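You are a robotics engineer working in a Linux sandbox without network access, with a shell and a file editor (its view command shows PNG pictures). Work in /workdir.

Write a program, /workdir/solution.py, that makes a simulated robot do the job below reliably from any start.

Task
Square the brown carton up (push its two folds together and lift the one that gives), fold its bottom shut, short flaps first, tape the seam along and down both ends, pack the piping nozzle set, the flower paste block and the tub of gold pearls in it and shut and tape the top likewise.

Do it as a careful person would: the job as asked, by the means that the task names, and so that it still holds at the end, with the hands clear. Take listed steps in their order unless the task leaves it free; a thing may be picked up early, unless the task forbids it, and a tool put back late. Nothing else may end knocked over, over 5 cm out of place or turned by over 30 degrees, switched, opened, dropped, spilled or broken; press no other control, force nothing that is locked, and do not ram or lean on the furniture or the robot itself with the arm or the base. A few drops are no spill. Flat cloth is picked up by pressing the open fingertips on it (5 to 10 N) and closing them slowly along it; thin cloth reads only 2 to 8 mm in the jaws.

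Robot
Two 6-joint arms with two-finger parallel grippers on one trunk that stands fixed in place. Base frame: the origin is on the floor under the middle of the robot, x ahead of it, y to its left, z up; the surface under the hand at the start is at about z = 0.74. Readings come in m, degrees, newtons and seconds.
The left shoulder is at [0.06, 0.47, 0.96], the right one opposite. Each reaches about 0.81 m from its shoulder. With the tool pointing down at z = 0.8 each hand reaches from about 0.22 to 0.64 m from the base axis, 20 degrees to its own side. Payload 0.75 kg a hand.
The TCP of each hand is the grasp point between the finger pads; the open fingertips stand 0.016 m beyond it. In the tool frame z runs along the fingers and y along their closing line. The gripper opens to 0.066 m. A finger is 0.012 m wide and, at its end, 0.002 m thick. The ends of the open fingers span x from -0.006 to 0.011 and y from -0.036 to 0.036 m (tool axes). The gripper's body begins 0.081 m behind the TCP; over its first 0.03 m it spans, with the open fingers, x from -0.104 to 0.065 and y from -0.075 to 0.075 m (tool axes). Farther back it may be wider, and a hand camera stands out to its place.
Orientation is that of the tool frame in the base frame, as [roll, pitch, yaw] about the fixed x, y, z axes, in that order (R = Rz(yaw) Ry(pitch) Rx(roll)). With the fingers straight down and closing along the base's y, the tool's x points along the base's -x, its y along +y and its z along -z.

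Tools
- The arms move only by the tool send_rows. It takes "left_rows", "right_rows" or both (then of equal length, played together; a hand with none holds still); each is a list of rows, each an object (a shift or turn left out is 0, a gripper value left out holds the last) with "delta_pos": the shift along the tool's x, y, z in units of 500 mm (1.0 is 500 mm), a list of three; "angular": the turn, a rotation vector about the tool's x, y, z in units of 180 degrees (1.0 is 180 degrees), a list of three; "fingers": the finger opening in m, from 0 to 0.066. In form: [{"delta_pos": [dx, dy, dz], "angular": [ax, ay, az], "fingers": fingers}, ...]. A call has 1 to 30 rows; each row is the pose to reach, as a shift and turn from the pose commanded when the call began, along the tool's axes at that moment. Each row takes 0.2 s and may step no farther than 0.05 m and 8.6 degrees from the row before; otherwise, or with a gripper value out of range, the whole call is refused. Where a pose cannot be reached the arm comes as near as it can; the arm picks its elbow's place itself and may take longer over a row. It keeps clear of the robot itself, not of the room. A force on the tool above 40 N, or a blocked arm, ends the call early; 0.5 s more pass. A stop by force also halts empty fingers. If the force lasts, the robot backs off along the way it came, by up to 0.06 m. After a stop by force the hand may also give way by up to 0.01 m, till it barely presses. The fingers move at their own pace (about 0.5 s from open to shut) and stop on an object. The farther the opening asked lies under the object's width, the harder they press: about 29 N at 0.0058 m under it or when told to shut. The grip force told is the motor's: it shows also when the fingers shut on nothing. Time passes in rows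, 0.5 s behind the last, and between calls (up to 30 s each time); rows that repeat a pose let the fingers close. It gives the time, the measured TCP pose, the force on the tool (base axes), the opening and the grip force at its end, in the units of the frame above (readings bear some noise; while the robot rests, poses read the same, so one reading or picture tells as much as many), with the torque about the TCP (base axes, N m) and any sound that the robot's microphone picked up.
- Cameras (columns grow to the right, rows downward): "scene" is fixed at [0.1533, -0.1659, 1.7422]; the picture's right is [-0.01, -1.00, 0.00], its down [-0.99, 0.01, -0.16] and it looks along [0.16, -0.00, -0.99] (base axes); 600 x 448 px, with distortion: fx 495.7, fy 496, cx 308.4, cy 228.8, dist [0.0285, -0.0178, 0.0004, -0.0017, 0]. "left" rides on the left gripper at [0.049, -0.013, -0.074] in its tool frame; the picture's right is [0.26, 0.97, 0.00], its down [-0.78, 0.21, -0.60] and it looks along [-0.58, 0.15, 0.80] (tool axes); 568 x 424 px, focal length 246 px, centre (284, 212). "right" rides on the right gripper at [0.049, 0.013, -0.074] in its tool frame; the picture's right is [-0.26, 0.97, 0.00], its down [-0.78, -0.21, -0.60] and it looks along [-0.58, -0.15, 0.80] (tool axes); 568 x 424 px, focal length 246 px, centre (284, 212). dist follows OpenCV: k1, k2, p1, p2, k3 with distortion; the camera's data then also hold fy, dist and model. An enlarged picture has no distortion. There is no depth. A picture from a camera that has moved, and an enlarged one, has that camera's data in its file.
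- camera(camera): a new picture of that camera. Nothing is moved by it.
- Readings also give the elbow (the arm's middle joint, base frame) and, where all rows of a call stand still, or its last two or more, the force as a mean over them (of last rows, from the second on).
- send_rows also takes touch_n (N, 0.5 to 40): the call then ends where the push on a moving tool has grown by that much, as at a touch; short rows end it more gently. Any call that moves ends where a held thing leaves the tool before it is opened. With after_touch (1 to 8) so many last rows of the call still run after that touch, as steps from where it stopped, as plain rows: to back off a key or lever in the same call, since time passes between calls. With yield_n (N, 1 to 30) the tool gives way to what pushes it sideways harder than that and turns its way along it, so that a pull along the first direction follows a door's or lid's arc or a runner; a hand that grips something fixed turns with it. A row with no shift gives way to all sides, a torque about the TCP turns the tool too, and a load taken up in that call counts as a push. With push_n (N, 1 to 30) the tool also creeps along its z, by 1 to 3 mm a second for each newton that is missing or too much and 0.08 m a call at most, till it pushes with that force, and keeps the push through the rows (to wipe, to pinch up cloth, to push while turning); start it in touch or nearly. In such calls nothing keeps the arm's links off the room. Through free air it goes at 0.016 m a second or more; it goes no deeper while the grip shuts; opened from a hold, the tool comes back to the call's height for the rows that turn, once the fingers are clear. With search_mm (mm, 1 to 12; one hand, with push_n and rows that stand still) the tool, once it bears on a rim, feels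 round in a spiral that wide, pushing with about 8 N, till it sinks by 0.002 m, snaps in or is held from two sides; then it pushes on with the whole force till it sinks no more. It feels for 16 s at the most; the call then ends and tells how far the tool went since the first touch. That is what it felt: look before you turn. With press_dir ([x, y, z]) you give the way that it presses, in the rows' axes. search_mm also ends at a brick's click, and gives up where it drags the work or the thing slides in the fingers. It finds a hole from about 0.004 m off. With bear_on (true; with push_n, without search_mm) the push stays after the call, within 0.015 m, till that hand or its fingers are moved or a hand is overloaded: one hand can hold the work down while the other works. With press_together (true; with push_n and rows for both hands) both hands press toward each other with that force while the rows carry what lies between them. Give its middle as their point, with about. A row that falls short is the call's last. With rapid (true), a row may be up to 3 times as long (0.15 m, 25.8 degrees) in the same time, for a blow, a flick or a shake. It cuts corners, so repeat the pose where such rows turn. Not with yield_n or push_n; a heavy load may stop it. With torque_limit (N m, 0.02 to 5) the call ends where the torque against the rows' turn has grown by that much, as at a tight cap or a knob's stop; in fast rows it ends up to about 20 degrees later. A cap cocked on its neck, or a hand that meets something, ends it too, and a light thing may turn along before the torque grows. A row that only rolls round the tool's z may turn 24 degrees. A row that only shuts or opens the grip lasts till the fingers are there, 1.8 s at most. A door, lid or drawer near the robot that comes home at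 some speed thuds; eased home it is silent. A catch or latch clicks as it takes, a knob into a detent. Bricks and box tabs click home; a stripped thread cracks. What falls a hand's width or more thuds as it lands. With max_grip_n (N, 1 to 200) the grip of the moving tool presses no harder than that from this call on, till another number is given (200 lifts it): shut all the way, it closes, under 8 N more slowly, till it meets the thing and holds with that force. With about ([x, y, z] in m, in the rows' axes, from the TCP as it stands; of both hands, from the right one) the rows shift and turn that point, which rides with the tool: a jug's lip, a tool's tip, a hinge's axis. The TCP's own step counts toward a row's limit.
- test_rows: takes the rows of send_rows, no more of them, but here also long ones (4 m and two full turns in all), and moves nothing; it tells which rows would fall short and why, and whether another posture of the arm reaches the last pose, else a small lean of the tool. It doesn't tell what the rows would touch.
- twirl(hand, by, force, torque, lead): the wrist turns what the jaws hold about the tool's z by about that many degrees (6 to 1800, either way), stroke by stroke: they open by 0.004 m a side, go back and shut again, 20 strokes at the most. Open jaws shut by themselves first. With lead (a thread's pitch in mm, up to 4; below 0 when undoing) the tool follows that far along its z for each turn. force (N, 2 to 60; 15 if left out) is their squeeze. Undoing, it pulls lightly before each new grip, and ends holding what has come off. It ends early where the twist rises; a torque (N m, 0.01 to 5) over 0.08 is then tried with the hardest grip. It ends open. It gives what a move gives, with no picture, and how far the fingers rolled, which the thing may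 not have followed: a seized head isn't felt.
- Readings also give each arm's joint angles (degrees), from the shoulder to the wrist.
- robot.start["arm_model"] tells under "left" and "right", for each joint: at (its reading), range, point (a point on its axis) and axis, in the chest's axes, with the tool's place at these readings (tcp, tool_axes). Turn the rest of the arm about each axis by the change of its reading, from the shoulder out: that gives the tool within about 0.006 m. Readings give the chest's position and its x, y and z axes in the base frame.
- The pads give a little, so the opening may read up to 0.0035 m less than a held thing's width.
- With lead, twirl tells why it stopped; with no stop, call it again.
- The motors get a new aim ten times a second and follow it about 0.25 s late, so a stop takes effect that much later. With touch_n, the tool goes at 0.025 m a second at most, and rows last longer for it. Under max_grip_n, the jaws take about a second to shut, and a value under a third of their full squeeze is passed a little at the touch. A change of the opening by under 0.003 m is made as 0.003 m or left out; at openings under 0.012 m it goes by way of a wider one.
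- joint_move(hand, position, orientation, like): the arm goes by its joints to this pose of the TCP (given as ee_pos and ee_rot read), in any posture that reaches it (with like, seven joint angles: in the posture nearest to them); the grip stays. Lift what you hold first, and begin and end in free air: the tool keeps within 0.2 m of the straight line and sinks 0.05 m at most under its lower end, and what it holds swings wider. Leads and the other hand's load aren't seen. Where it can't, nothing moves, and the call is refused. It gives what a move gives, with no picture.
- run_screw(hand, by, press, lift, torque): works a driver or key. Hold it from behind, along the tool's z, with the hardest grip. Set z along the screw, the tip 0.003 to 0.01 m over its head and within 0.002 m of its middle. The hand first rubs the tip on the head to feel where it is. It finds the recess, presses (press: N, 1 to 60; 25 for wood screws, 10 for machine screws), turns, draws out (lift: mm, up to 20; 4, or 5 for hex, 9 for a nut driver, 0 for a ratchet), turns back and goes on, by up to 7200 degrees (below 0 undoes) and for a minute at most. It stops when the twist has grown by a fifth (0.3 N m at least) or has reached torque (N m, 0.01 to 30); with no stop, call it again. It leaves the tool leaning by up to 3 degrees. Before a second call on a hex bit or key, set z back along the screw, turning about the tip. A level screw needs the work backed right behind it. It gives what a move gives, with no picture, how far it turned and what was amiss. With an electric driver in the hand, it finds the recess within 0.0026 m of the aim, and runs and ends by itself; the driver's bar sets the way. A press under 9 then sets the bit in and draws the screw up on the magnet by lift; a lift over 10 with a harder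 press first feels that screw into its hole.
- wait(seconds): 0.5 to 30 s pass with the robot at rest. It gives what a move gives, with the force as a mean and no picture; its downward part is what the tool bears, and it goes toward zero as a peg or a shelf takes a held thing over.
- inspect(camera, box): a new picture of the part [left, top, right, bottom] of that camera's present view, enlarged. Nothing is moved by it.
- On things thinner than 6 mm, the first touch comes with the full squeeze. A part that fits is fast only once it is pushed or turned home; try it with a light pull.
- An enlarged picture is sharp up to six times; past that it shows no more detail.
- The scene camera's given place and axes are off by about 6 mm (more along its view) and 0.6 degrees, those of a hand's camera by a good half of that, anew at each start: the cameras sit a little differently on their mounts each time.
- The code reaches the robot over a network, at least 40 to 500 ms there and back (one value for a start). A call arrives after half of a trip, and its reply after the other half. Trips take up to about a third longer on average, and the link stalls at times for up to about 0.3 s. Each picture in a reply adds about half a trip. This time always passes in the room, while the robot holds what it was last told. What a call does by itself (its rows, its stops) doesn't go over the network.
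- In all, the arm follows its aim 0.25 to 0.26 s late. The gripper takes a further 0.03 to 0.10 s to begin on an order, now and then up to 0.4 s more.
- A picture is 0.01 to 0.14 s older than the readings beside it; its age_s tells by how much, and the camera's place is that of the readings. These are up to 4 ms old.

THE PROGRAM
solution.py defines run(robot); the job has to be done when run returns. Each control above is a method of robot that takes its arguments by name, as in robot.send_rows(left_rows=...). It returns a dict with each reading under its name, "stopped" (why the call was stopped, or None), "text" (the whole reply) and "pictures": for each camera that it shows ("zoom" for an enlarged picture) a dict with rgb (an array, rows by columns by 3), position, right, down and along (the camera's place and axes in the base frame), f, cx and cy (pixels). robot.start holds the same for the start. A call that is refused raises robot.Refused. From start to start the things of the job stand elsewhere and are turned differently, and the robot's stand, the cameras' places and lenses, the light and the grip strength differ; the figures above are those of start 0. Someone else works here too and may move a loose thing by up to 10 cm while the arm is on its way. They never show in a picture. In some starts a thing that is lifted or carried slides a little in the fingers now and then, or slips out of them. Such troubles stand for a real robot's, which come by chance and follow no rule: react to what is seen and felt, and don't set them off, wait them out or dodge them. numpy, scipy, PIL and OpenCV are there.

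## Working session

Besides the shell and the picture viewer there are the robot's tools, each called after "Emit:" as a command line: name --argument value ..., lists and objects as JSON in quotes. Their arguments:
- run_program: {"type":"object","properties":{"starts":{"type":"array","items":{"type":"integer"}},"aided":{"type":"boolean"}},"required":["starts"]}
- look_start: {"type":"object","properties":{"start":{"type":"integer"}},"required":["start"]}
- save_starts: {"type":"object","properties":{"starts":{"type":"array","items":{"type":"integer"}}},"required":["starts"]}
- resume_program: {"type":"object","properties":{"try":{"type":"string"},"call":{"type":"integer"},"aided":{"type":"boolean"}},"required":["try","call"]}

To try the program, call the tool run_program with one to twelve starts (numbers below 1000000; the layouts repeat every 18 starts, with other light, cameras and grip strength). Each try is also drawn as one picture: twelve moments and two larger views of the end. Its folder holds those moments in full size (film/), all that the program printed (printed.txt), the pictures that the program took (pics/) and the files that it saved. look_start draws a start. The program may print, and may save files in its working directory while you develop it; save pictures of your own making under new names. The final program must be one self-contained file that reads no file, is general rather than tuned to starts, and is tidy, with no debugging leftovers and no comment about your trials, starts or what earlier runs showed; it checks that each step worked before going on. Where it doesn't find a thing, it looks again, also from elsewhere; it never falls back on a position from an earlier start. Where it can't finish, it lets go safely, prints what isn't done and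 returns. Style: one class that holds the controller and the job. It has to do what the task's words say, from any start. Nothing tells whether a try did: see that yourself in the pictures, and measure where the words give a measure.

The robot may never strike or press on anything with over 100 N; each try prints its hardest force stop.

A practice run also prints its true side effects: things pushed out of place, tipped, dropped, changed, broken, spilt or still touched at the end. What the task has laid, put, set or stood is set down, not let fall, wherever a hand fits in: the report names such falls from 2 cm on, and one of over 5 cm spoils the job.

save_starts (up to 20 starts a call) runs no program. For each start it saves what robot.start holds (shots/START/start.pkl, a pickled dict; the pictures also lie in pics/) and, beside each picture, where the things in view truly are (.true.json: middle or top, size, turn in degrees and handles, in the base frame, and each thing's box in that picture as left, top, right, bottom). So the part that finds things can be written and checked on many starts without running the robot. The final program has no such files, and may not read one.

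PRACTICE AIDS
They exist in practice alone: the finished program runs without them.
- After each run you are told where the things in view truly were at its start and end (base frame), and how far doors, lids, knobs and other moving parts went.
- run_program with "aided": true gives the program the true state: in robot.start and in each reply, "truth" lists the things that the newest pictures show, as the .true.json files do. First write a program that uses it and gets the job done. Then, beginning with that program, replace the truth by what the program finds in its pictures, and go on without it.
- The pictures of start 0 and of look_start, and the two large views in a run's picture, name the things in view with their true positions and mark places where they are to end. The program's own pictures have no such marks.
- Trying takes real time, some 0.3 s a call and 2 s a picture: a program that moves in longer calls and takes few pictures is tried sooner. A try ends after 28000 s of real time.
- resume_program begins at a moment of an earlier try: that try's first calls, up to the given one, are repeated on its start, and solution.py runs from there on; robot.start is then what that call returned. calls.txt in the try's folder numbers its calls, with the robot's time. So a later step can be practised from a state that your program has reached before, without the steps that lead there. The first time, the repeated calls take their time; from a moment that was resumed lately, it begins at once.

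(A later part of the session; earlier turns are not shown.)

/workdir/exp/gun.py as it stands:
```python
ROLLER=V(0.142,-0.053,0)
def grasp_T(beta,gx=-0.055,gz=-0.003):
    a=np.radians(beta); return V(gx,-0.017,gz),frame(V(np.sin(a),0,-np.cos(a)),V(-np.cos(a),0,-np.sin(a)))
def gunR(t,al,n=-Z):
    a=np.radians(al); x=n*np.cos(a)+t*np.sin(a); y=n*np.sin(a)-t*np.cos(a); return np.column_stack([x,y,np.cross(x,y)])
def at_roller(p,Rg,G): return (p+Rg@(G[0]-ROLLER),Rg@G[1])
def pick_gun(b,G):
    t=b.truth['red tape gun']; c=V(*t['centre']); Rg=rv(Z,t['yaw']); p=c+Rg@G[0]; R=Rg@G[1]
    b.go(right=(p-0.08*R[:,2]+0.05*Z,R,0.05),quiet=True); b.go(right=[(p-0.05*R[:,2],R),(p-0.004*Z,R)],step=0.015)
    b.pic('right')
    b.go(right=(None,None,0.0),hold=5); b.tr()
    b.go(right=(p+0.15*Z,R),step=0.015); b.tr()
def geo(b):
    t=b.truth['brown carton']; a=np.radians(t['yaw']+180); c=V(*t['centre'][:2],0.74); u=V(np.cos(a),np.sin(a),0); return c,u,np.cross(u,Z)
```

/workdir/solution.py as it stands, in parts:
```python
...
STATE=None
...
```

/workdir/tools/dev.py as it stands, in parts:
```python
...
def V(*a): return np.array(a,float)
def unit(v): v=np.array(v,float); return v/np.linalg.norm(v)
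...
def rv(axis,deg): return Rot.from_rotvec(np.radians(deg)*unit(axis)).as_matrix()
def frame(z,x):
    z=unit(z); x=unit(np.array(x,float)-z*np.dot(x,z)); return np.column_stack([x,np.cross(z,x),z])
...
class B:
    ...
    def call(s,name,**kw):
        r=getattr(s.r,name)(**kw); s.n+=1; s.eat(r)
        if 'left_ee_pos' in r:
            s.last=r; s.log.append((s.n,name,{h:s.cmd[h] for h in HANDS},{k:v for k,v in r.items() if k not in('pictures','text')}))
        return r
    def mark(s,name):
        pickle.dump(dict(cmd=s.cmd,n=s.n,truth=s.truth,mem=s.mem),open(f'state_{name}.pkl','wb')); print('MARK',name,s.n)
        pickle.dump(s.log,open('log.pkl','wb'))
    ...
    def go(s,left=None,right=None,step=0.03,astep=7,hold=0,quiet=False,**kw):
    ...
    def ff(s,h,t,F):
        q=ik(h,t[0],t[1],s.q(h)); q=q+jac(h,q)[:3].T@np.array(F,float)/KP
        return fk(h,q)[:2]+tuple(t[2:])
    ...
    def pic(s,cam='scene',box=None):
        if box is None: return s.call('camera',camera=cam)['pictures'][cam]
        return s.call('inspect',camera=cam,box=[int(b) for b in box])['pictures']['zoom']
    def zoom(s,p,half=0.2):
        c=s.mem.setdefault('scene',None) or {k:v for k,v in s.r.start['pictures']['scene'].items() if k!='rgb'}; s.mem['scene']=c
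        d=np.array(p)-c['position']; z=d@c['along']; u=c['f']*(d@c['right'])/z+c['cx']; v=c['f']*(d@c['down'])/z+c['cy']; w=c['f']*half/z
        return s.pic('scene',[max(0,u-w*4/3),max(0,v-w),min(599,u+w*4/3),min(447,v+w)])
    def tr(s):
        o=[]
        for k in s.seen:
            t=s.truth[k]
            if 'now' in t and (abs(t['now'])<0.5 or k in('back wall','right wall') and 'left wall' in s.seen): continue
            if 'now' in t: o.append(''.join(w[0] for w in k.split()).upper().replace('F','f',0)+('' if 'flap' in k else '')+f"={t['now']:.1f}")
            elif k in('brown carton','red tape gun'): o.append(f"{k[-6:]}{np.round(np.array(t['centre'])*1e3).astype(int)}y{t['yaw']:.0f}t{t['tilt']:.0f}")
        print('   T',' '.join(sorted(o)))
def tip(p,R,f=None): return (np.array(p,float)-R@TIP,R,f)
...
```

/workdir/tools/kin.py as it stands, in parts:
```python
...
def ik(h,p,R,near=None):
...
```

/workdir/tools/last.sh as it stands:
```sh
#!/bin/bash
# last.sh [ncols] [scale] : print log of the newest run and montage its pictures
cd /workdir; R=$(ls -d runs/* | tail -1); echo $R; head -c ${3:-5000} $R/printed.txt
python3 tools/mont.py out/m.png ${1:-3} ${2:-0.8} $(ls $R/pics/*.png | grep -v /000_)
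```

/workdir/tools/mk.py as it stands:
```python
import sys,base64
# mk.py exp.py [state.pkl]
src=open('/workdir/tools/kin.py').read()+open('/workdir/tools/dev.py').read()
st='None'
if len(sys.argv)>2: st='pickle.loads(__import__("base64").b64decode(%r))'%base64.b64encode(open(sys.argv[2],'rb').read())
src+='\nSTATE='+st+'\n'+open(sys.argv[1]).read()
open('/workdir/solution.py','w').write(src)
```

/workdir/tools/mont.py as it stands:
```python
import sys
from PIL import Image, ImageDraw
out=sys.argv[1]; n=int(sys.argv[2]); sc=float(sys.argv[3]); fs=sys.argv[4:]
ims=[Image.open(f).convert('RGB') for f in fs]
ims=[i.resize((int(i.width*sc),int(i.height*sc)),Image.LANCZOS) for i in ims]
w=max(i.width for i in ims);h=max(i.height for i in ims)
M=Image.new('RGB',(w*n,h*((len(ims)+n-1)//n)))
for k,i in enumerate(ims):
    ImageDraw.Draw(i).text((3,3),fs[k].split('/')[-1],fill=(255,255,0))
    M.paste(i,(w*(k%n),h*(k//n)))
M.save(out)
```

View /workdir/out/m.png

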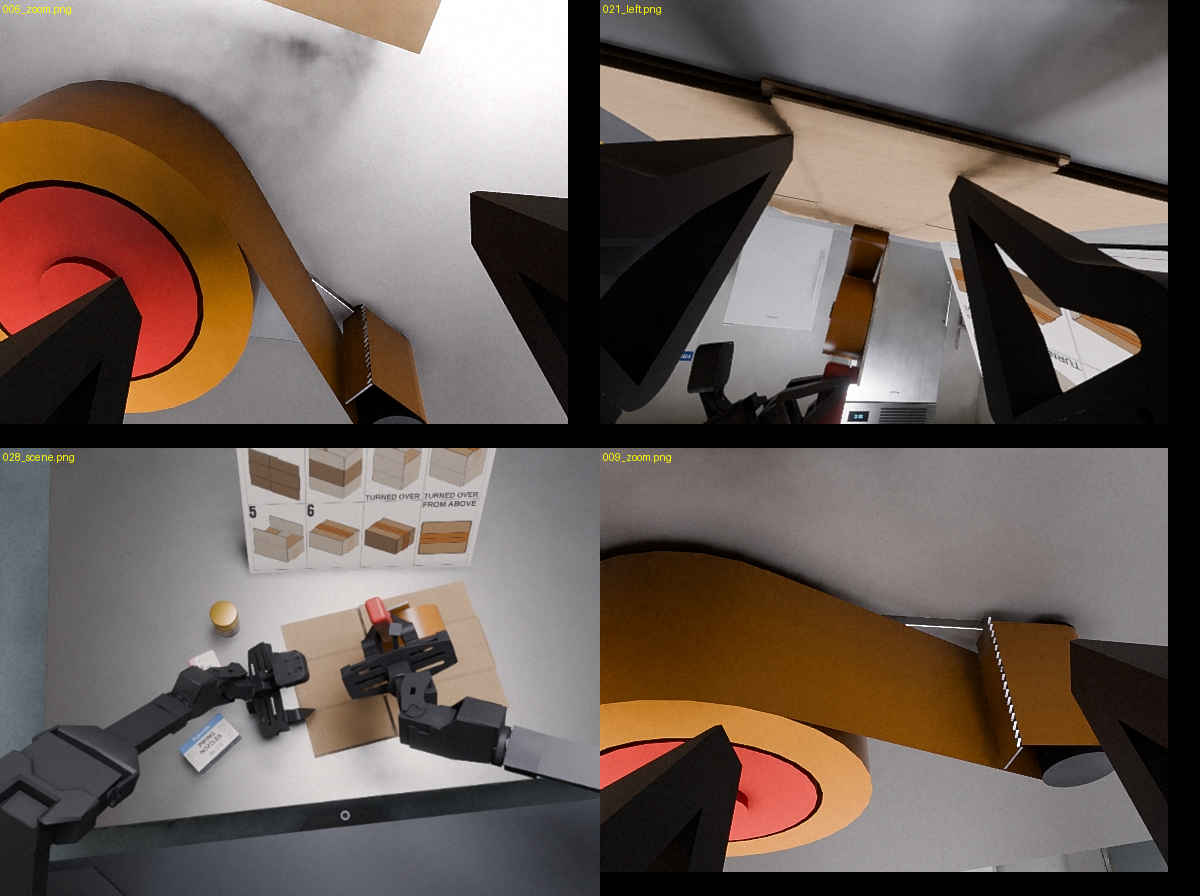

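```bash
cd /workdir; cat exp/gun.py > exp/e9.py; cat >> exp/e9.py <<'EOF'
def run(robot):
    b=B(robot,STATE); c,u,v=geo(b); G=grasp_T(35)
    top=c+0.012*Z; P=lambda s,h,al: at_roller(top+s*u+(0.012+h)*Z,gunR(u,al),G)
    for h in(-0.01,-0.02,-0.03,-0.04):
        b.go(right=P(-0.2,h,-20),step=0.01); b.tr()
    b.pic('left',[180,150,380,400])
    b.go(right=P(-0.17,-0.04,-20),step=0.005); b.tr()
    b.go(right=P(-0.12,-0.04,-20),step=0.005); b.tr()
    b.go(right=P(-0.06,-0.04,-20),step=0.005); b.tr(); b.pic('left'); b.zoom(top-0.1*u,0.15)
    b.mark('b')
    b.go(right=P(-0.06,0.03,-20),step=0.005); b.tr()
    b.go(right=P(-0.04,0.08,-20),step=0.005); b.tr(); b.pic('left'); b.zoom(top-0.1*u,0.15); b.pic('right')
    print([t for t in b.seen])
    b.mark('c')
EOF
python3 tools/mk.py exp/e9.py runs/011_start15/state_a.pkl
```

```text
(no output)
```

Emit:
resume_program --try "011_start15" --call 12 --aided true

```text
start 15: the program crashed; ended at 35 s after 9 calls; force stops 0; side effects: kit carton left is still touched; kit gun is still touched; picture: runs/012_start15/film.png
truly, at the start (base frame, m): brown carton middle [0.429, 0.009, 0.742], turned -82.0 degrees; piping nozzle set middle [0.338, 0.259, 0.76], turned -52.0 degrees; brown carton inside top [0.385, 0.002, 0.818], turned -82.0 degrees; flower paste block middle [0.457, 0.253, 0.757], turned 19.0 degrees; tub of gold pearls middle [0.557, 0.218, 0.772], turned -65.0 degrees; brown carton back bottom flap middle [0.363, -0.153, 0.751], turned to 0.0 degrees (shut 90.0, open 0.0); brown carton back wall middle [0.451, -0.14, 0.751], turned to 178.0 degrees (shut 90.0, open 0.0); brown carton front bottom flap middle [0.341, -0.004, 0.742], turned to 0.0 degrees (shut 90.0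, open 0.0); brown carton left bottom flap middle [0.34, 0.026, 0.748], turned to 0.0 degrees (shut 90.0, open 0.0); brown carton left wall middle [0.424, 0.038, 0.748], turned to 2.0 degrees (shut 90.0, open 0.0); brown carton back top flap middle [0.539, -0.127, 0.751], turned to 0.0 degrees (shut 90.0, open 0.0); brown carton front top flap middle [0.517, 0.022, 0.742], turned to 0.0 degrees (shut 90.0, open 0.0); brown carton left top flap middle [0.508, 0.051, 0.748], turned to 0.0 degrees (shut 90.0, open 0.0); red tape gun middle [0.421, -0.368, 0.769], turned 25.0 degrees; carton leaflet middle [0.738, -0.047, 0.873], turned -94.0 degrees
truly, at the end (base frame, m): brown carton middle [0.436, 0.002, 0.742], turned -82.0 degrees; piping nozzle set middle [0.338, 0.259, 0.76], turned -52.0 degrees; brown carton inside top [0.392, -0.004, 0.818], turned -82.0 degrees; flower paste block middle [0.457, 0.253, 0.757], turned 19.0 degrees; tub of gold pearls middle [0.557, 0.218, 0.772], turned -65.0 degrees; brown carton left wall middle [0.432, 0.032, 0.748], turned to 2.0 degrees (shut 90.0, open 0.0); red tape gun middle [0.463, -0.054, 0.912], turned -80.0 degrees; brown carton left bottom flap middle [0.348, 0.02, 0.748], turned to 0.0 degrees (shut 90.0, open 0.0); brown carton left top flap middle [0.516, 0.044, 0.748], turned to 0.0 degrees (shut 90.0, open 0.0); brown carton front bottom flap middle [0.348, -0.01, 0.742], turned to 0.1 degrees (shut 90.0, open 0.0); brown carton front top flap middle [0.524, 0.015, 0.742], turned to 0.1 degrees (shut 90.0, open 0.0); brown carton back wall middle [0.457, -0.146, 0.751], turned to 178.0 degrees (shut 90.0, open 0.0); brown carton back top flap middle [0.545, -0.133, 0.751], turned to 0.0 degrees (shut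 90.0, open 0.0); brown carton back bottom flap middle [0.369, -0.159, 0.751], turned to 0.0 degrees (shut 90.0, open 0.0); carton leaflet middle [0.738, -0.047, 0.873], turned -94.0 degrees
truly, parts that move: brown carton back bottom flap turns from 90 (shut) to 0 (open) degrees: 0 at the start, 0 to 0 on the way, 0 at the end; brown carton back wall turns from 90 (shut) to 0 (open) degrees: 178 at the start, 178 to 178 on the way, 178 at the end; brown carton front bottom flap turns from 90 (shut) to 0 (open) degrees: 0 at the start, 0 to 0.1 on the way, 0.1 at the end; brown carton left bottom flap turns from 90 (shut) to 0 (open) degrees: 0 at the start, 0 to 0 on the way, 0 at the end; brown carton left wall turns from 90 (shut) to 0 (open) degrees: 2 at the start, 2 to 2 on the way, 2 at the end; brown carton back top flap turns from 90 (shut) to 0 (open) degrees: 0 at the start, 0 to 0 on the way, 0 at the end; brown carton front top flap turns from 90 (shut) to 0 (open) degrees: 0 at the start, 0 to 0.1 on the way, 0.1 at the end; brown carton left top flap turns from 90 (shut) to 0 (open) degrees: 0 at the start, 0 to 0 on the way, 0 at the end
13 R p[ 460 -160  952] e[-2  1  1] a[ 1.1  0.4 -0.4] F[ 0  1 -1] o21.8 q[ 54  18 105 107 -49  85]
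   T LW=2.0 carton[436   3 742]y-82t0 pe gun[ 473 -183  915]y-69t93
14 R p[ 463 -159  952] e[ 1  3 10] a[ 0.9 -0.7  0.3] F[0 0 6] o21.8 q[ 54  18 106 105 -49  86]
   T LW=2.0 carton[436   2 742]y-82t0 pe gun[ 476 -182  915]y-67t94
15 R p[ 465 -157  951] e[ 3  5 20] a[ 0.6 -1.7  0.9] F[ 0  0 12] o21.8 q[ 54  19 106 103 -48  88]
   T LW=2.0 carton[436   2 742]y-82t0 pe gun[ 478 -180  915]y-70t93
16 R p[ 468 -154  950] e[ 6  7 29] a[ 0.5 -2.9  1.4] F[ 2  2 18] o21.8 q[ 54  20 106 101 -48  89]
   T LW=2.0 carton[436   2 742]y-82t0 pe gun[ 480 -178  915]y-73t92
18 R p[ 467 -132  945] e[ 9 -1 23] a[-1.7 -2.6  1.9] F[ 1 -2 15] o22.5 q[ 56  23 101 103 -51  86]
   T LW=2.0 carton[436   2 742]y-82t0 pe gun[ 479 -159  914]y-77t90
19 R p[459 -86 939] e[ 8 -3 17] a[-2.5 -1.8  1.8] F[-1 -5 11] o23.9 q[ 60  30  90 108 -56  81]
   T LW=2.0 carton[436   2 742]y-82t0 pe gun[ 471 -114  912]y-79t89
20 R p[450 -27 938] e[ 7 -4 16] a[-2.2 -1.7  1.6] F[-3 -7  9] o23.9 q[ 64  38  75 114 -62  75]
   T LW=2.0 carton[436   2 742]y-82t0 pe gun[463 -54 912]y-80t89
Traceback (most recent call last):
  File "solution.py", line 147, in run
    b.go(right=P(-0.06,-0.04,-20),step=0.005); b.tr(); b.pic('left'); b.zoom(top-0.1*u,0.15)
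                                                                      ~~~~~~^^^^^^^^^^^^^^^^
  File "solution.py", line 110, in zoom
    c=s.mem.setdefault('scene',None) or {k:v for k,v in s.r.start['pictures']['scene'].items() if k!='rgb'}; s.mem['scene']=c
                                                        ~~~~~~~~~~~~~~~~~~~~~^^^^^^^^^
KeyError: 'scene'
```

```bash
cd /workdir; tools/last.sh 3 0.8 10
```

```text
runs/012_start15
13 R p[ 46
```

View /workdir/out/m.png

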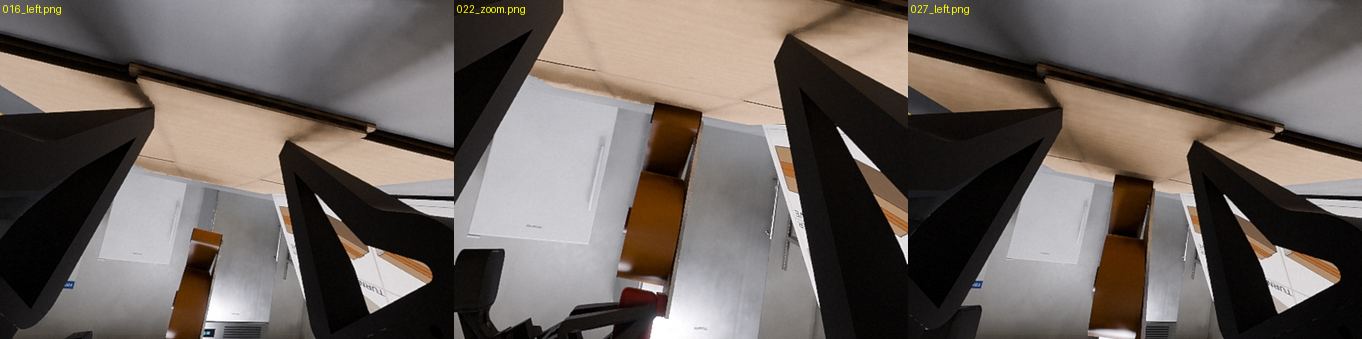

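```bash
cd /workdir; python3 - <<'EOF'
s=open('tools/dev.py').read()
s=s.replace("s.r.start['pictures']['scene'].items()","(s.r.start.get('pictures',{}).get('scene') or s.pic()).items()")
open('tools/dev.py','w').write(s)
EOF
cat runs/012_start15/calls.txt | tail -3
cat exp/gun.py > exp/e9.py; cat >> exp/e9.py <<'EOF'
def run(robot):
    b=B(robot,STATE); c,u,v=geo(b); G=grasp_T(35); b.n=21
    top=c+0.012*Z; P=lambda s,h,al: at_roller(top+s*u+(0.012+h)*Z,gunR(u,al),G)
    b.cmd['right']=P(-0.06,-0.04,-20)
    b.zoom(top-0.1*u,0.15)
    b.go(right=P(-0.06,0.03,-20),step=0.005); b.tr()
    b.go(right=P(-0.04,0.1,-20),step=0.005); b.tr(); b.pic('left'); b.zoom(top-0.1*u,0.15); b.pic('right')
    print([t for t in b.seen])
    b.mark('c')
    b.go(right=P(0.03,0.12,-20),step=0.005); b.tr(); b.pic('left'); b.zoom(top-0.1*u,0.15)
EOF
python3 tools/mk.py exp/e9.py runs/011_start15/state_a.pkl
```

```text
19 32.2 s send_rows
20 35.2 s send_rows
21 35.3 s camera
```

Emit:
resume_program --try "012_start15" --call 21 --aided true

```text
start 15: the program ran to its end; ended at 46 s after 10 calls; force stops 0; side effects: kit carton left is still touched; kit gun is still touched; picture: runs/013_start15/film.png
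truly, at the start (base frame, m): brown carton middle [0.429, 0.009, 0.742], turned -82.0 degrees; piping nozzle set middle [0.338, 0.259, 0.76], turned -52.0 degrees; brown carton inside top [0.385, 0.002, 0.818], turned -82.0 degrees; flower paste block middle [0.457, 0.253, 0.757], turned 19.0 degrees; tub of gold pearls middle [0.557, 0.218, 0.772], turned -65.0 degrees; brown carton back bottom flap middle [0.363, -0.153, 0.751], turned to 0.0 degrees (shut 90.0, open 0.0); brown carton back wall middle [0.451, -0.14, 0.751], turned to 178.0 degrees (shut 90.0, open 0.0); brown carton front bottom flap middle [0.341, -0.004, 0.742], turned to 0.0 degrees (shut 90.0, open 0.0); brown carton left bottom flap middle [0.34, 0.026, 0.748], turned to 0.0 degrees (shut 90.0, open 0.0); brown carton left wall middle [0.424, 0.038, 0.748], turned to 2.0 degrees (shut 90.0, open 0.0); brown carton back top flap middle [0.539, -0.127, 0.751], turned to 0.0 degrees (shut 90.0, open 0.0); brown carton front top flap middle [0.517, 0.022, 0.742], turned to 0.0 degrees (shut 90.0, open 0.0); brown carton left top flap middle [0.508, 0.051, 0.748], turned to 0.0 degrees (shut 90.0, open 0.0); red tape gun middle [0.421, -0.368, 0.769], turned 25.0 degrees; carton leaflet middle [0.738, -0.047, 0.873], turned -94.0 degrees
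truly, at the end (base frame, m): brown carton middle [0.436, 0.002, 0.742], turned -82.0 degrees; piping nozzle set middle [0.338, 0.259, 0.76], turned -52.0 degrees; brown carton inside top [0.392, -0.004, 0.818], turned -82.0 degrees; flower paste block middle [0.457, 0.253, 0.757], turned 19.0 degrees; tub of gold pearls middle [0.557, 0.218, 0.772], turned -65.0 degrees; brown carton left wall middle [0.432, 0.032, 0.748], turned to 2.0 degrees (shut 90.0, open 0.0); red tape gun middle [0.449, 0.016, 1.041], turned -73.0 degrees; brown carton left bottom flap middle [0.348, 0.02, 0.748], turned to 0.0 degrees (shut 90.0, open 0.0); brown carton left top flap middle [0.516, 0.044, 0.748], turned to 0.0 degrees (shut 90.0, open 0.0); brown carton front bottom flap middle [0.348, -0.01, 0.742], turned to 0.1 degrees (shut 90.0, open 0.0); brown carton front top flap middle [0.524, 0.015, 0.742], turned to 0.1 degrees (shut 90.0, open 0.0); brown carton back wall middle [0.457, -0.146, 0.751], turned to 178.0 degrees (shut 90.0, open 0.0); brown carton back bottom flap middle [0.37, -0.159, 0.751], turned to 0.0 degrees (shut 90.0, open 0.0); brown carton back top flap middle [0.545, -0.134, 0.751], turned to 0.0 degrees (shut 90.0, open 0.0); carton leaflet middle [0.738, -0.047, 0.873], turned -94.0 degrees
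truly, parts that move: brown carton back bottom flap turns from 90 (shut) to 0 (open) degrees: 0 at the start, 0 to 0 on the way, 0 at the end; brown carton back wall turns from 90 (shut) to 0 (open) degrees: 178 at the start, 178 to 178 on the way, 178 at the end; brown carton front bottom flap turns from 90 (shut) to 0 (open) degrees: 0 at the start, 0 to 0.1 on the way, 0.1 at the end; brown carton left bottom flap turns from 90 (shut) to 0 (open) degrees: 0 at the start, 0 to 0 on the way, 0 at the end; brown carton left wall turns from 90 (shut) to 0 (open) degrees: 2 at the start, 2 to 2 on the way, 2 at the end; brown carton back top flap turns from 90 (shut) to 0 (open) degrees: 0 at the start, 0 to 0 on the way, 0 at the end; brown carton front top flap turns from 90 (shut) to 0 (open) degrees: 0 at the start, 0 to 0.1 on the way, 0.1 at the end; brown carton left top flap turns from 90 (shut) to 0 (open) degrees: 0 at the start, 0 to 0 on the way, 0 at the end
24 R p[442 -24 966] e[ -1   0 -26] a[-1.4  1.4 -0.5] F[ 1  2 -8] o21.8 q[ 65  37  70 120 -66  69]
   T LW=2.0 carton[436   2 742]y-82t0 pe gun[454 -47 935]y-80t90
25 R p[ 439   -4 1057] e[ 0  0 -4] a[ 0.5  0.7 -0.6] F[ -5 -10  -6] o21.8 q[ 66  37  53 125 -75  56]
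   T LW=2.0 carton[436   2 742]y-82t0 pe gun[ 453  -27 1028]y-75t91
['brown carton', 'piping nozzle set', 'inside', 'flower paste block', 'tub of gold pearls', 'left wall', 'red tape gun', 'left bottom flap', 'left top flap', 'front bottom flap', 'front top flap', 'back wall', 'back bottom flap', 'back top flap', 'carton leaflet']
MARK c 28
  !! 29 ['right hand out of reach, approached as far as the arm can: row 10 (row 10: the arm is stretched; short by 0.006 m and 0.0 degrees)']
29 R p[ 434   39 1068] e[  3 -26 -13] a[ 0.4  0.6 -0.4] F[-2 -6 -4] o21.8 q[ 68  56  15 126 -88  42]
   T LW=2.0 carton[436   2 742]y-82t0 pe gun[ 449   16 1041]y-73t92
```

```bash
cd /workdir; R=$(ls -d runs/* | tail -1); python3 tools/mont.py out/m.png 3 0.8 $(ls $R/pics/*.png | tail -6)
```

```text
(no output)
```

View /workdir/out/m.png

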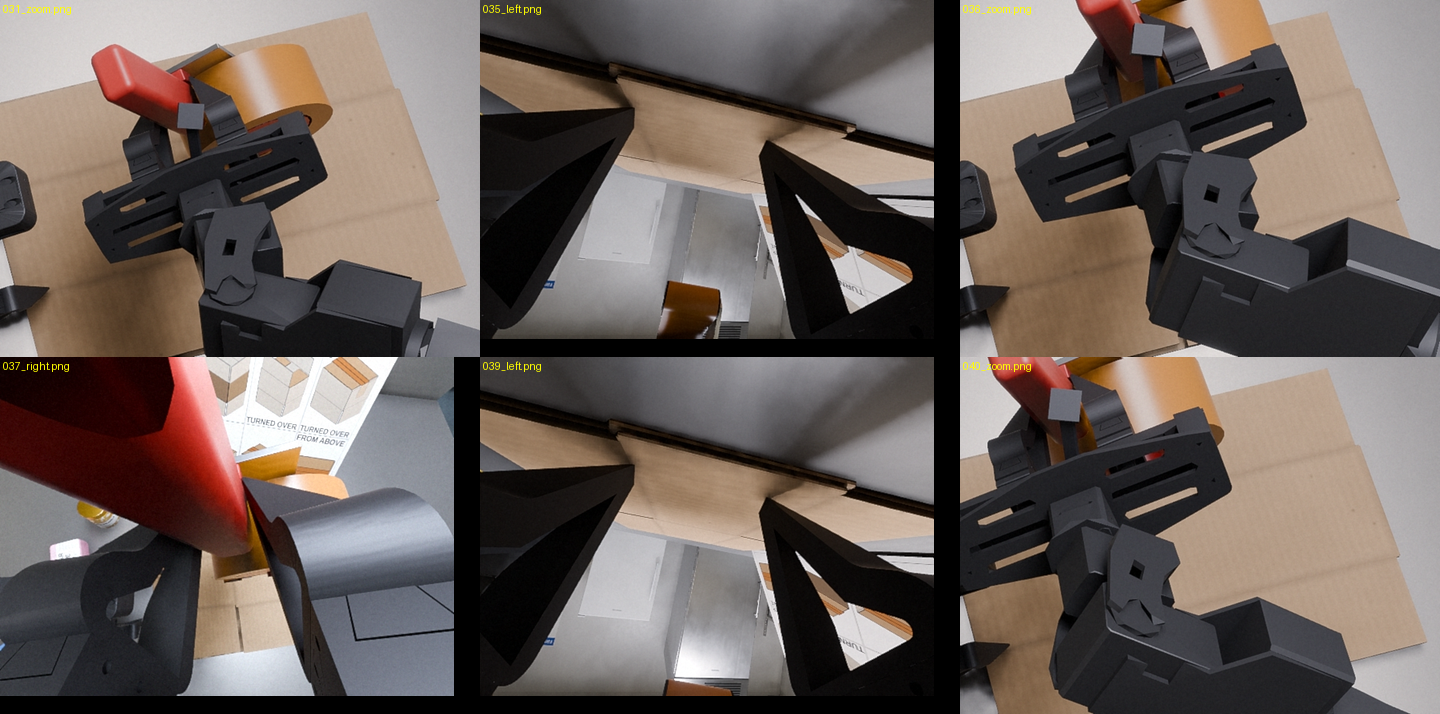

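```bash
cd /workdir
for r in 006 007 008; do echo == $r; sed -n '/^STATE/,$p' runs/${r}_start15/solution.py | tail -n +2; done; head -c 3500 runs/008_start15/printed.txt
```

```text
== 006
def run(robot):
    b=B(robot,STATE)
    def geo():
        t=b.truth['brown carton']; a=np.radians(t['yaw']+180); c=V(*t['centre'][:2],0.74); u=V(np.cos(a),np.sin(a),0); return c,u,np.cross(u,Z)
    b.go(left=(V(0.35,0.25,0.95),DOWN,0),right=(V(0.4,-0.35,0.95),DOWN,0),quiet=True); b.pic()
    c,u,v=geo()
    def RT(s,t,side):
        z=rv(v,-s*t)@-Z
        return frame(z,-s*u) if side=='x' else frame(z,-v)
    b.go(right=[tip(V(0.42,-0.26,0.85),DOWN),tip(V(0.42,-0.26,0.765),DOWN),tip(V(0.42,-0.45,0.765),DOWN),tip(V(0.42,-0.42,0.88),DOWN)],step=0.02,quiet=True); b.tr()
    b.mark('a')
    for (sl,tl,sr,tr) in [('x',18,'x',44),('x',22,'x',36)]:
        c,u,v=geo(); Lf=c+0.105*u; Rf=c-0.255*u
        RL,RR=RT(1,tl,sl),RT(-1,tr,sr)
        hl,hr=0.006*np.sin(np.radians(tl)),0.006*np.sin(np.radians(tr))
        b.go(left=tip(Lf+0.015*u+0.1*Z,RL),right=tip(Rf-0.015*u+0.1*Z,RR),quiet=True)
        b.go(left=tip(Lf+0.012*u+(hl-0.003)*Z,RL),right=tip(Rf-0.012*u+(hr-0.003)*Z,RR),step=0.02)
        for F in (3,10,18,26,34):
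            b.go(left=b.ff('left',tip(Lf+0.005*u+hl*Z,RL),-F*u),right=b.ff('right',tip(Rf-0.005*u+hr*Z,RR),F*u),step=0.005); b.tr()
            if F==10: b.pic('left',[234,100,334,175]); b.pic('right',[234,100,334,175]); b.pic()
            if b.truth['left wall']['now']>4: break
        if b.truth['left wall']['now']>4: break
        b.go(left=[tip(Lf+0.015*u+hl*Z,RL),tip(Lf+0.015*u+0.1*Z,RL)],right=[tip(Rf-0.015*u+hr*Z,RR),tip(Rf-0.015*u+0.1*Z,RR)],step=0.02,quiet=True)
    b.pic()
    b.mark('b')
== 007
def run(robot):
    b=B(robot,STATE)
    def geo():
        t=b.truth['brown carton']; a=np.radians(t['yaw']+180); c=V(*t['centre'][:2],0.74); u=V(np.cos(a),np.sin(a),0); return c,u,np.cross(u,Z)
    c,u,v=geo()
    def RT(s,t,side):
        z=rv(v,-s*t)@-Z
        return frame(z,-s*u) if side=='x' else frame(z,-v)
    Lf=c+0.105*u; R=RT(1,15,'x')
    b.go(left=[tip(Lf+0.02*u+0.1*Z,R,0.06),tip(Lf+0.02*u,R),tip(Lf-0.07*u,R),tip(Lf-0.05*u+0.1*Z,R,0)],step=0.02,quiet=True)
    b.mark('a')
    for (sl,tl,sr,tr,hr) in [('y',42,'y',28,0.001),('y',42,'y',28,0.006)]:
        c,u,v=geo(); Lf=c+0.105*u; Rf=c-0.255*u
        RL,RR=RT(1,tl,sl),RT(-1,tr,sr); hl=0.001
        b.go(left=tip(Lf+0.015*u+0.1*Z,RL),right=tip(Rf-0.015*u+0.1*Z,RR),quiet=True)
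        b.go(left=tip(Lf+0.008*u+(hl-0.003)*Z,RL),right=tip(Rf-0.008*u+(hr-0.003)*Z,RR),step=0.02)
        for F in (3,10,18):
            b.go(left=b.ff('left',tip(Lf+0.003*u+(hl-0.003)*Z,RL),-F*u),right=b.ff('right',tip(Rf-0.003*u+(hr-0.002)*Z,RR),F*u),step=0.005,quiet=F<18); b.tr()
            if F==10: b.pic('left',[234,100,334,175]); b.pic('right',[234,100,334,175])
            if b.truth['left wall']['now']>4: break
        if b.truth['left wall']['now']>4: break
        for dz in (0.015,0.03):
            b.go(right=b.ff('right',tip(Rf-0.003*u+dz*Z,RR),F*u),step=0.005); b.tr()
        if b.truth['left wall']['now']>4: break
        b.go(right=b.ff('right',tip(Rf-0.003*u+hr*Z,RR),F*u),step=0.005,quiet=True)
        b.go(left=[tip(Lf+0.025*u+hl*Z,RL),tip(Lf+0.025*u+0.1*Z,RL)],right=[tip(Rf-0.025*u+hr*Z,RR),tip(Rf-0.025*u+0.1*Z,RR)],step=0.01,quiet=True)
    b.pic()
    b.mark('b')
== 008
def run(robot):
    b=B(robot,STATE)
    def geo():
        t=b.truth['brown carton']; a=np.radians(t['yaw']+180); c=V(*t['centre'][:2],0.74); u=V(np.cos(a),np.sin(a),0); return c,u,np.cross(u,Z)
    c,u,v=geo(); Lf=c+0.105*u; H=c-0.105*u+0.0035*Z
    def RT(s,t): return frame(rv(v,-s*t)@-Z,-v)
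    def arc(ph,pre=0.0): a=np.radians(ph); return H+(0.15-pre)*(-np.cos(a)*u+np.sin(a)*Z)
    def RP(ph,F,out=0):
        d=unit(Lf-arc(ph)); return b.ff('right',tip(arc(ph)-(0.005+out)*u-0.006*Z,RT(-1,max(5,28-ph*0.35))),F*d)
    b.go(right=RP(20,8),step=0.005); b.tr()
    p,R=b.cmd['left']; t=p+R@V(0,0.03,0)
    b.go(left=[(t-R@V(0,f/2,0)+0.002*u,R,f) for f in np.linspace(0.055,0.003,12)]); b.tr()
    for ph in(30,45,60):
        b.go(right=RP(ph,4),step=0.01); b.tr()
    b.pic(); b.mark('a')
    for o in (0.02,0.04,0.06):
        b.go(right=RP(60,0,o),step=0.01,quiet=True); b.tr()
    b.call('wait',seconds=3); b.tr()
    ph=b.truth['left wall']['now']
    b.go(right=[RP(ph,0,0.02),RP(ph,2)]+[RP(p,4) for p in np.arange(ph+10,91,10)]+[RP(90,4)],step=0.01); b.tr()
    b.pic(); b.mark('b')
    b.call('wait',seconds=2); b.tr()
    for o in (0.03,0.06,0.09):
        b.go(right=RP(90,0,o),step=0.01,quiet=True); b.tr()
    b.call('wait',seconds=5); b.tr()
    b.pic(); b.mark('c')
15 R p[ 476 -253  795] e[ 10 -26 -10] a[-0.9  0.7 -2.3] F[ 5 -8 -3] o0.0 q[19 35 94 28 52 -7]
   T LW=12.8 carton[437   1 744]y-81t1 pe gun[ 444 -529  769]y38t0
16 L p[428 123 761] e[10  7  4] a[ 0.3 -0.9  0.8] F[-3  6 10] o5.7 q[ 32  39 109  97  30 -44]
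   T FTF=0.5 LW=14.8 carton[438   3 743]y-82t0 pe gun[ 444 -529  769]y38t0
17 R p[ 476 -248  816] e[  5 -21 -12] a[-1.2  0.7 -1.8] F[ 2 -6  0] o0.0 q[21 33 92 21 54  0]
   T FTF=0.5 LW=9.5 carton[439   3 753]y-82t6 pe gun[ 444 -529  769]y38t0
18 R p[ 481 -238  847] e[ 15 -35 -12] a[-2.   0.5 -2.8] F[  3 -11  -3] o0.0 q[24 31 87 13 60 11]
   T FTF=0.5 LW=9.3 carton[440   5 761]y-81t11 pe gun[ 444 -529  769]y38t0
19 R p[ 471 -189  881] e[ 10 -18  -1] a[-0.9 -0.6 -1.7] F[-2 -7  2] o0.0 q[32 31 80  7 66 21]
   T FTF=0.5 LW=55.4 carton[441  -1 742]y-81t0 pe gun[ 444 -529  769]y38t0
MARK a 20
   T FTF=0.5 LW=46.0 carton[440  -1 744]y-81t2 pe gun[ 444 -529  769]y38t0
   T LW=16.3 carton[437  -4 742]y-80t0 pe gun[ 444 -529  769]y38t0
   T LW=16.3 carton[437  -5 742]y-80t0 pe gun[ 444 -529  769]y38t0
   T LW=16.3 carton[437  -5 742]y-80t0 pe gun[ 444 -529  769]y38t0
26 R p[ 455 -105  907] e[ 7 -7  6] a[ 0.2 -1.3 -0.9] F[-4 -6  4] o0.0 q[41 37 64  4 75 31]
   T LW=91.8 carton[438  -8 742]y-81t0 pe gun[ 444 -529  769]y38t0
MARK b 27
   T LW=92.1 carton[438  -8 742]y-81t0
   T LW=79.0 carton[438  -8 742]y-81t0
   T LW=66.1 carton[438  -8 742]y-81t0
   T LW=39.2 carton[437  -8 742]y-81t0
   T LW=39.2 carton[437  -8 742]y-81t0
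MARK c 33
```

```bash
cd /workdir; cat exp/gun.py > exp/e10.py; cat >> exp/e10.py <<'EOF'
def run(robot):
    b=B(robot,STATE); c,u,v=geo(b)
    def RT(s,t): return frame(rv(v,-s*t)@-Z,-v)
    def arc(ph,r=0.135):
        c,u,v=geo(b); a=np.radians(ph); return c-0.105*u+0.0035*Z+r*(-np.cos(a)*u+np.sin(a)*Z)+0.005*(-np.sin(a)*u-np.cos(a)*Z)
    pl,Rl=b.cmd['left']; pr,Rr=b.cmd['right']
    b.go(left=(pl-0.09*u,Rl),right=(pr-0.09*u-0.015*Z,Rr),step=0.01); b.tr()
    R=RT(-1,20)
    for ph in(100,110):
        b.go(right=b.ff('right',tip(arc(ph),R),3*u-1*Z),step=0.005); b.tr()
    b.pic(); b.mark('a')
    pl,Rl=b.cmd['left']
    b.go(right=b.ff('right',tip(arc(116),R),2*u-3*Z),step=0.005); b.tr()
    b.go(left=[(pl+0.04*u+0.005*Z,Rl),(pl+0.12*u+0.08*Z,Rl)],step=0.02,quiet=True); b.tr()
    for top in(140,160,174):
        th=b.truth['left wall']['now']
        if th<95: break
        b.go(right=[b.ff('right',tip(arc(p),R),1*u-3*Z) for p in np.linspace(th+3,top,6)],step=0.01); b.tr()
        if top==140: b.pic()
        b.go(right=[tip(arc(p),R) for p in np.linspace(top,top-25,4)],step=0.01,quiet=True); b.tr()
        b.go(right=[tip(arc(p),R) for p in np.linspace(top-25,80,6)],step=0.01,quiet=True); b.tr()
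    b.pic(); b.mark('b')
EOF
python3 tools/mk.py exp/e10.py runs/008_start15/state_b.pkl
```

```text
(no output)
```

Emit:
resume_program --try "008_start15" --call 27 --aided true

```text
start 15: the program ran to its end; ended at 94 s after 17 calls; force stops 4, the hardest at 43 N; side effects: kit gun was pushed out of place; kit carton right is still touched; picture: runs/014_start15/film.png
truly, at the start (base frame, m): brown carton middle [0.429, 0.009, 0.742], turned -82.0 degrees; piping nozzle set middle [0.338, 0.259, 0.76], turned -52.0 degrees; brown carton inside top [0.385, 0.002, 0.818], turned -82.0 degrees; flower paste block middle [0.457, 0.253, 0.757], turned 19.0 degrees; tub of gold pearls middle [0.557, 0.218, 0.772], turned -65.0 degrees; brown carton back bottom flap middle [0.363, -0.153, 0.751], turned to 0.0 degrees (shut 90.0, open 0.0); brown carton back wall middle [0.451, -0.14, 0.751], turned to 178.0 degrees (shut 90.0, open 0.0); brown carton front bottom flap middle [0.341, -0.004, 0.742], turned to 0.0 degrees (shut 90.0, open 0.0); brown carton left bottom flap middle [0.34, 0.026, 0.748], turned to 0.0 degrees (shut 90.0, open 0.0); brown carton left wall middle [0.424, 0.038, 0.748], turned to 2.0 degrees (shut 90.0, open 0.0); brown carton back top flap middle [0.539, -0.127, 0.751], turned to 0.0 degrees (shut 90.0, open 0.0); brown carton front top flap middle [0.517, 0.022, 0.742], turned to 0.0 degrees (shut 90.0, open 0.0); brown carton left top flap middle [0.508, 0.051, 0.748], turned to 0.0 degrees (shut 90.0, open 0.0); red tape gun middle [0.421, -0.368, 0.769], turned 25.0 degrees; carton leaflet middle [0.738, -0.047, 0.873], turned -94.0 degrees
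truly, at the end (base frame, m): brown carton middle [0.546, -0.333, 0.742], turned -81.0 degrees; piping nozzle set middle [0.338, 0.259, 0.76], turned -52.0 degrees; flower paste block middle [0.458, 0.254, 0.757], turned 19.0 degrees; tub of gold pearls middle [0.557, 0.218, 0.772], turned -65.0 degrees; brown carton right wall middle [0.56, -0.427, 0.818], turned to 98.2 degrees (shut 90.0, open 0.0); brown carton back wall middle [0.542, -0.311, 0.894], turned to 81.8 degrees (shut 90.0, open 0.0); brown carton right top flap middle [0.644, -0.414, 0.818], turned to -0.0 degrees (shut 90.0, open 0.0); brown carton right bottom flap middle [0.476, -0.439, 0.818], turned to 1.9 degrees (shut 90.0, open 0.0); brown carton back top flap middle [0.63, -0.298, 0.894], turned to 0.0 degrees (shut 90.0, open 0.0); brown carton back bottom flap middle [0.455, -0.325, 0.894], turned to 0.0 degrees (shut 90.0, open 0.0); red tape gun middle [0.444, -0.536, 0.769], turned 36.0 degrees; brown carton front top flap middle [0.633, -0.319, 0.743], turned to 1.3 degrees (shut 90.0, open 0.0); brown carton front bottom flap middle [0.458, -0.346, 0.742], turned to 0.1 degrees (shut 90.0, open 0.0); brown carton left wall middle [0.528, -0.216, 0.818], turned to 98.2 degrees (shut 90.0, open 0.0); brown carton left top flap middle [0.611, -0.203, 0.818], turned to 0.0 degrees (shut 90.0, open 0.0); brown carton left bottom flap middle [0.444, -0.229, 0.818], turned to 0.0 degrees (shut 90.0, open 0.0)
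truly, parts that move: brown carton back bottom flap turns from 90 (shut) to 0 (open) degrees: 0 at the start, 0 to 0 on the way, 0 at the end; brown carton back wall turns from 90 (shut) to 0 (open) degrees: 178 at the start, 45 to 178 on the way, 81.8 at the end; brown carton front bottom flap turns from 90 (shut) to 0 (open) degrees: 0 at the start, 0 to 0.1 on the way, 0.1 at the end; brown carton left bottom flap turns from 90 (shut) to 0 (open) degrees: 0 at the start, 0 to 0 on the way, 0 at the end; brown carton left wall turns from 90 (shut) to 0 (open) degrees: 2 at the start, 2 to 135 on the way, 98.2 at the end; brown carton back top flap turns from 90 (shut) to 0 (open) degrees: 0 at the start, 0 to 0 on the way, 0 at the end; brown carton front top flap turns from 90 (shut) to 0 (open) degrees: 0 at the start, 0 to 2.2 on the way, 1.3 at the end; brown carton left top flap turns from 90 (shut) to 0 (open) degrees: 0 at the start, 0 to 0 on the way, 0 at the end
28 L p[445  42 759] e[12 15  2] a[ 0.5 -0.1  1.4] F[-6 13  8] o1.5 q[ 40  46  92  84  25 -22]
28 R p[ 468 -182  907] e[ 6  5 21] a[ 1.6 -2.7 -0.6] F[ 3  2 20] o0.0 q[33 28 79  6 67 22]
   T LW=93.2 carton[454 -85 742]y-83t0
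29 R p[ 473 -178  905] e[ 11 -12  13] a[-0.3 -1.8 -1.5] F[ 0 -8 12] o0.0 q[28 28 83 20 63 11]
   T LW=96.8 carton[457 -88 742]y-81t0
30 R p[ 475 -165  889] e[ 11 -19   2] a[-0.8 -0.9 -1.7] F[-5 -9  3] o0.0 q[29 31 80 20 62 13]
   T LW=121.7 carton[ 468 -127  749]y-80t4
MARK a 31
32 R p[ 476 -170  887] e[1 6 9] a[ 0.5 -1.2  0.3] F[2 0 7] o0.0 q[28 31 81 22 62  9]
   T LW=123.8 carton[ 467 -136  749]y-78t4
   T LW=120.2 carton[ 466 -137  742]y-78t0
34 R p[ 476 -152  863] e[10 -7 18] a[ 0.8 -1.6 -0.5] F[-6 -8 17] o0.0 q[30 34 80 22 59 11]
   T LW=135.0 carton[ 471 -150  742]y-79t0
   T LW=126.8 carton[ 475 -181  742]y-80t0
   T LW=101.9 carton[ 482 -219  742]y-80t0
  STOP stopped in row 18 (right hand): the force on the tool passed its limit at 43 N (the readings are from after the stop); the commanded pose is now the measured one
38 R p[ 501 -217  863] e[0 0 0] a[0. 0. 0.] F[0 1 2] o0.0 q[22 31 87 25 55  2]
   T LW=135.0 carton[ 496 -212  742]y-81t0
  STOP stopped in row 7 (right hand): the force on the tool passed its limit at 40 N (the readings are from after the stop); the commanded pose is now the measured one
   T LW=135.0 carton[ 509 -200  742]y-80t0
   T FTF=2.2 LW=121.6 carton[ 520 -302  744]y-78t2
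  STOP stopped in row 14 (right hand): the force on the tool passed its limit at 41 N (the readings are from after the stop); the commanded pose is now the measured one
41 R p[ 538 -307  863] e[0 0 0] a[0. 0. 0.] F[-3 -1  1] o0.0 q[11 33 83 24 61 -7]
   T LW=134.9 carton[ 533 -302  742]y-81t0
  STOP stopped in row 7 (right hand): the force on the tool passed its limit at 40 N (the readings are from after the stop); the commanded pose is now the measured one
   T LW=135.0 carton[ 545 -295  742]y-81t0
   T FTF=1.3 LW=98.3 RBF=1.9 carton[ 545 -333  742]y-81t0 pe gun[ 444 -536  769]y36t0
MARK b 44
```

```bash
cd /workdir
cat > exp/box.py <<'EOF'
def boxf(b):
    """centre, u (left), a (bottom->top), w (front->back), shear"""
    T={k:b.truth[k] for k in b.seen}
    a=-unit(sum(V(*T[k]['axis']) for k in T if k.endswith('wall')))
    u=unit(sum(s*V(*T[k]['axis']) for k,s in(('front bottom flap',1),('back bottom flap',-1),('front top flap',-1),('back top flap',1)) if k in T))
    u=unit(u-a*(u@a)); w=np.cross(a,u)
    th=T['left wall']['now'] if 'left wall' in T else T['right wall']['now'] if 'right wall' in T else 180-T['back wall']['now']
    t=np.radians(th); return V(*T['brown carton']['centre'])+0.00175*w+0.075*(-np.cos(t)*u+np.sin(t)*w),u,a,w,th
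def flat(u): return unit(u*V(1,1,0))
def paddle(C,u,side,rho,gap,gam=45,f=0.066):
    v=np.cross(u,Z); d=-Z*np.cos(np.radians(rho))+v*np.sin(np.radians(rho)); g=np.radians(gam)
    R=frame(-side*u*np.cos(g)+d*np.sin(g),d); return tip(C+side*(0.1085+gap)*u,R,f)
def both(b,f,**kw):
    return b.go(left=f('left',1),right=f('right',-1),**kw)
def tumble(b,C,u,h0,h1,dest,F=9,off=0.0):
    """C: contact centre now; turns near end up by 90 deg"""
    both(b,lambda h,s:[paddle(C+0.14*Z,u,s,45,0.06)],quiet=True)
    both(b,lambda h,s:[paddle(C,u,s,45,0.05),paddle(C,u,s,45,0.03)],step=0.02,quiet=True)
    both(b,lambda h,s:b.ff(h,paddle(C,u,s,45,0.0),-s*F*u),step=0.008); b.tr(); b.pic()
    def P(k):
        ang=90*k; hz=0.74+0.0785*np.cos(np.radians(ang))+0.126*np.sin(np.radians(ang)) if h0<h1 else 0.74+0.126*np.cos(np.radians(ang))+0.0785*np.sin(np.radians(ang))
        p=C+(dest-C)*min(1,2*k); p[2]=hz+0.02
        return p,unit(u+(Y-u)*min(1,2*k)),45-ang
    ks=np.linspace(0,1,10)
    both(b,lambda h,s:[b.ff(h,paddle(P(k)[0],P(k)[1],s,P(k)[2],0),-s*F*P(k)[1]) for k in ks[:5]],step=0.015,astep=4); b.tr(); b.pic()
    both(b,lambda h,s:[b.ff(h,paddle(P(k)[0],P(k)[1],s,P(k)[2],0),-s*F*P(k)[1]) for k in ks[5:]],step=0.015,astep=4); b.tr()
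    E=P(1)[0]-0.025*Z
    both(b,lambda h,s:b.ff(h,paddle(E,Y,s,-45,0),-s*F*Y),step=0.008); b.tr()
    both(b,lambda h,s:[paddle(E,Y,s,-45,0.03),paddle(E+0.03*Z,Y,s,-30,0.08)],step=0.01,quiet=True); b.pic(); b.tr()
EOF
cat exp/gun.py exp/box.py > exp/e11.py; cat >> exp/e11.py <<'EOF'
def run(robot):
    b=B(robot,STATE); b.n=34; b.pic(); c,u,v=geo(b)
    p,R=b.cmd['right']
    b.go(right=[(p+0.03*Z-0.03*u,R),(p+0.06*Z-0.12*u,R),(p+0.12*Z-0.2*u,R)],step=0.015); b.tr()
    b.call('wait',seconds=3); b.pic(); b.tr(); b.mark('a')
    C,u,a,w,th=boxf(b); u=flat(u); print(C,u,th)
    tumble(b,C,u,0.0785,0.126,V(0.4,-0.03,0)); b.mark('b')
EOF
cat > /tmp/t.py <<'EOF'
exec(open('/workdir/tools/kin.py').read()+open('/workdir/tools/dev.py').read()+open('/workdir/exp/box.py').read())
for cy in(-0.15,0,):
  for h,s in(('left',1),('right',-1)):
    q=None
    for rho,z in((45,0.82),(20,0.9),(0,0.9),(-20,0.9),(-45,0.87)):
        p,R,f=paddle(V(0.4,cy,z),Y,s,rho,0); q=ik(h,p,R,q); print(cy,h,rho,None if q is None else np.degrees(q).round())
EOF
python3 /tmp/t.py; python3 tools/mk.py exp/e11.py
```

```text
-0.15 left 45 [  57.   39.  101. -173.   20.  120.]
-0.15 left 20 [  51.   29.   90. -133.  -20.   94.]
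-0.15 left 0 [  47.   35.   79. -133.  -41.  107.]
-0.15 left -20 [  43.   43.   65. -128.  -60.  119.]
-0.15 left -45 [  39.   59.   47. -118.  -79.  132.]
-0.15 right 45 [ 15.  21. 145. 133.  49. 138.]
-0.15 right 20 [ 12.   4. 131.  72.  42. 218.]
-0.15 right 0 [ 10.  10. 119.  56.  57. 245.]
-0.15 right -20 [  9.  19. 107.  50.  73. 263.]
-0.15 right -45 [  8.  35.  94.  50.  89. 278.]
0 left 45 [ 42.  26. 129. 162.  36. 134.]
0 left 20 [ 36.  13. 117.  75.  26. 234.]
0 left 0 [ 32.  19. 106.  58.  45. 262.]
0 left -20 [ 28.  27.  94.  56.  63. 278.]
0 left -45 [ 25.  42.  81.  60.  82. 291.]
0 right 45 [ 42.  26. 129. 162.  36. 134.]
0 right 20 [ 36.  13. 117.  75.  26. 234.]
0 right 0 [ 32.  19. 106.  58.  45. 262.]
0 right -20 [ 28.  27.  94.  56.  63. 278.]
0 right -45 [ 25.  42.  81.  60.  82. 291.]
```

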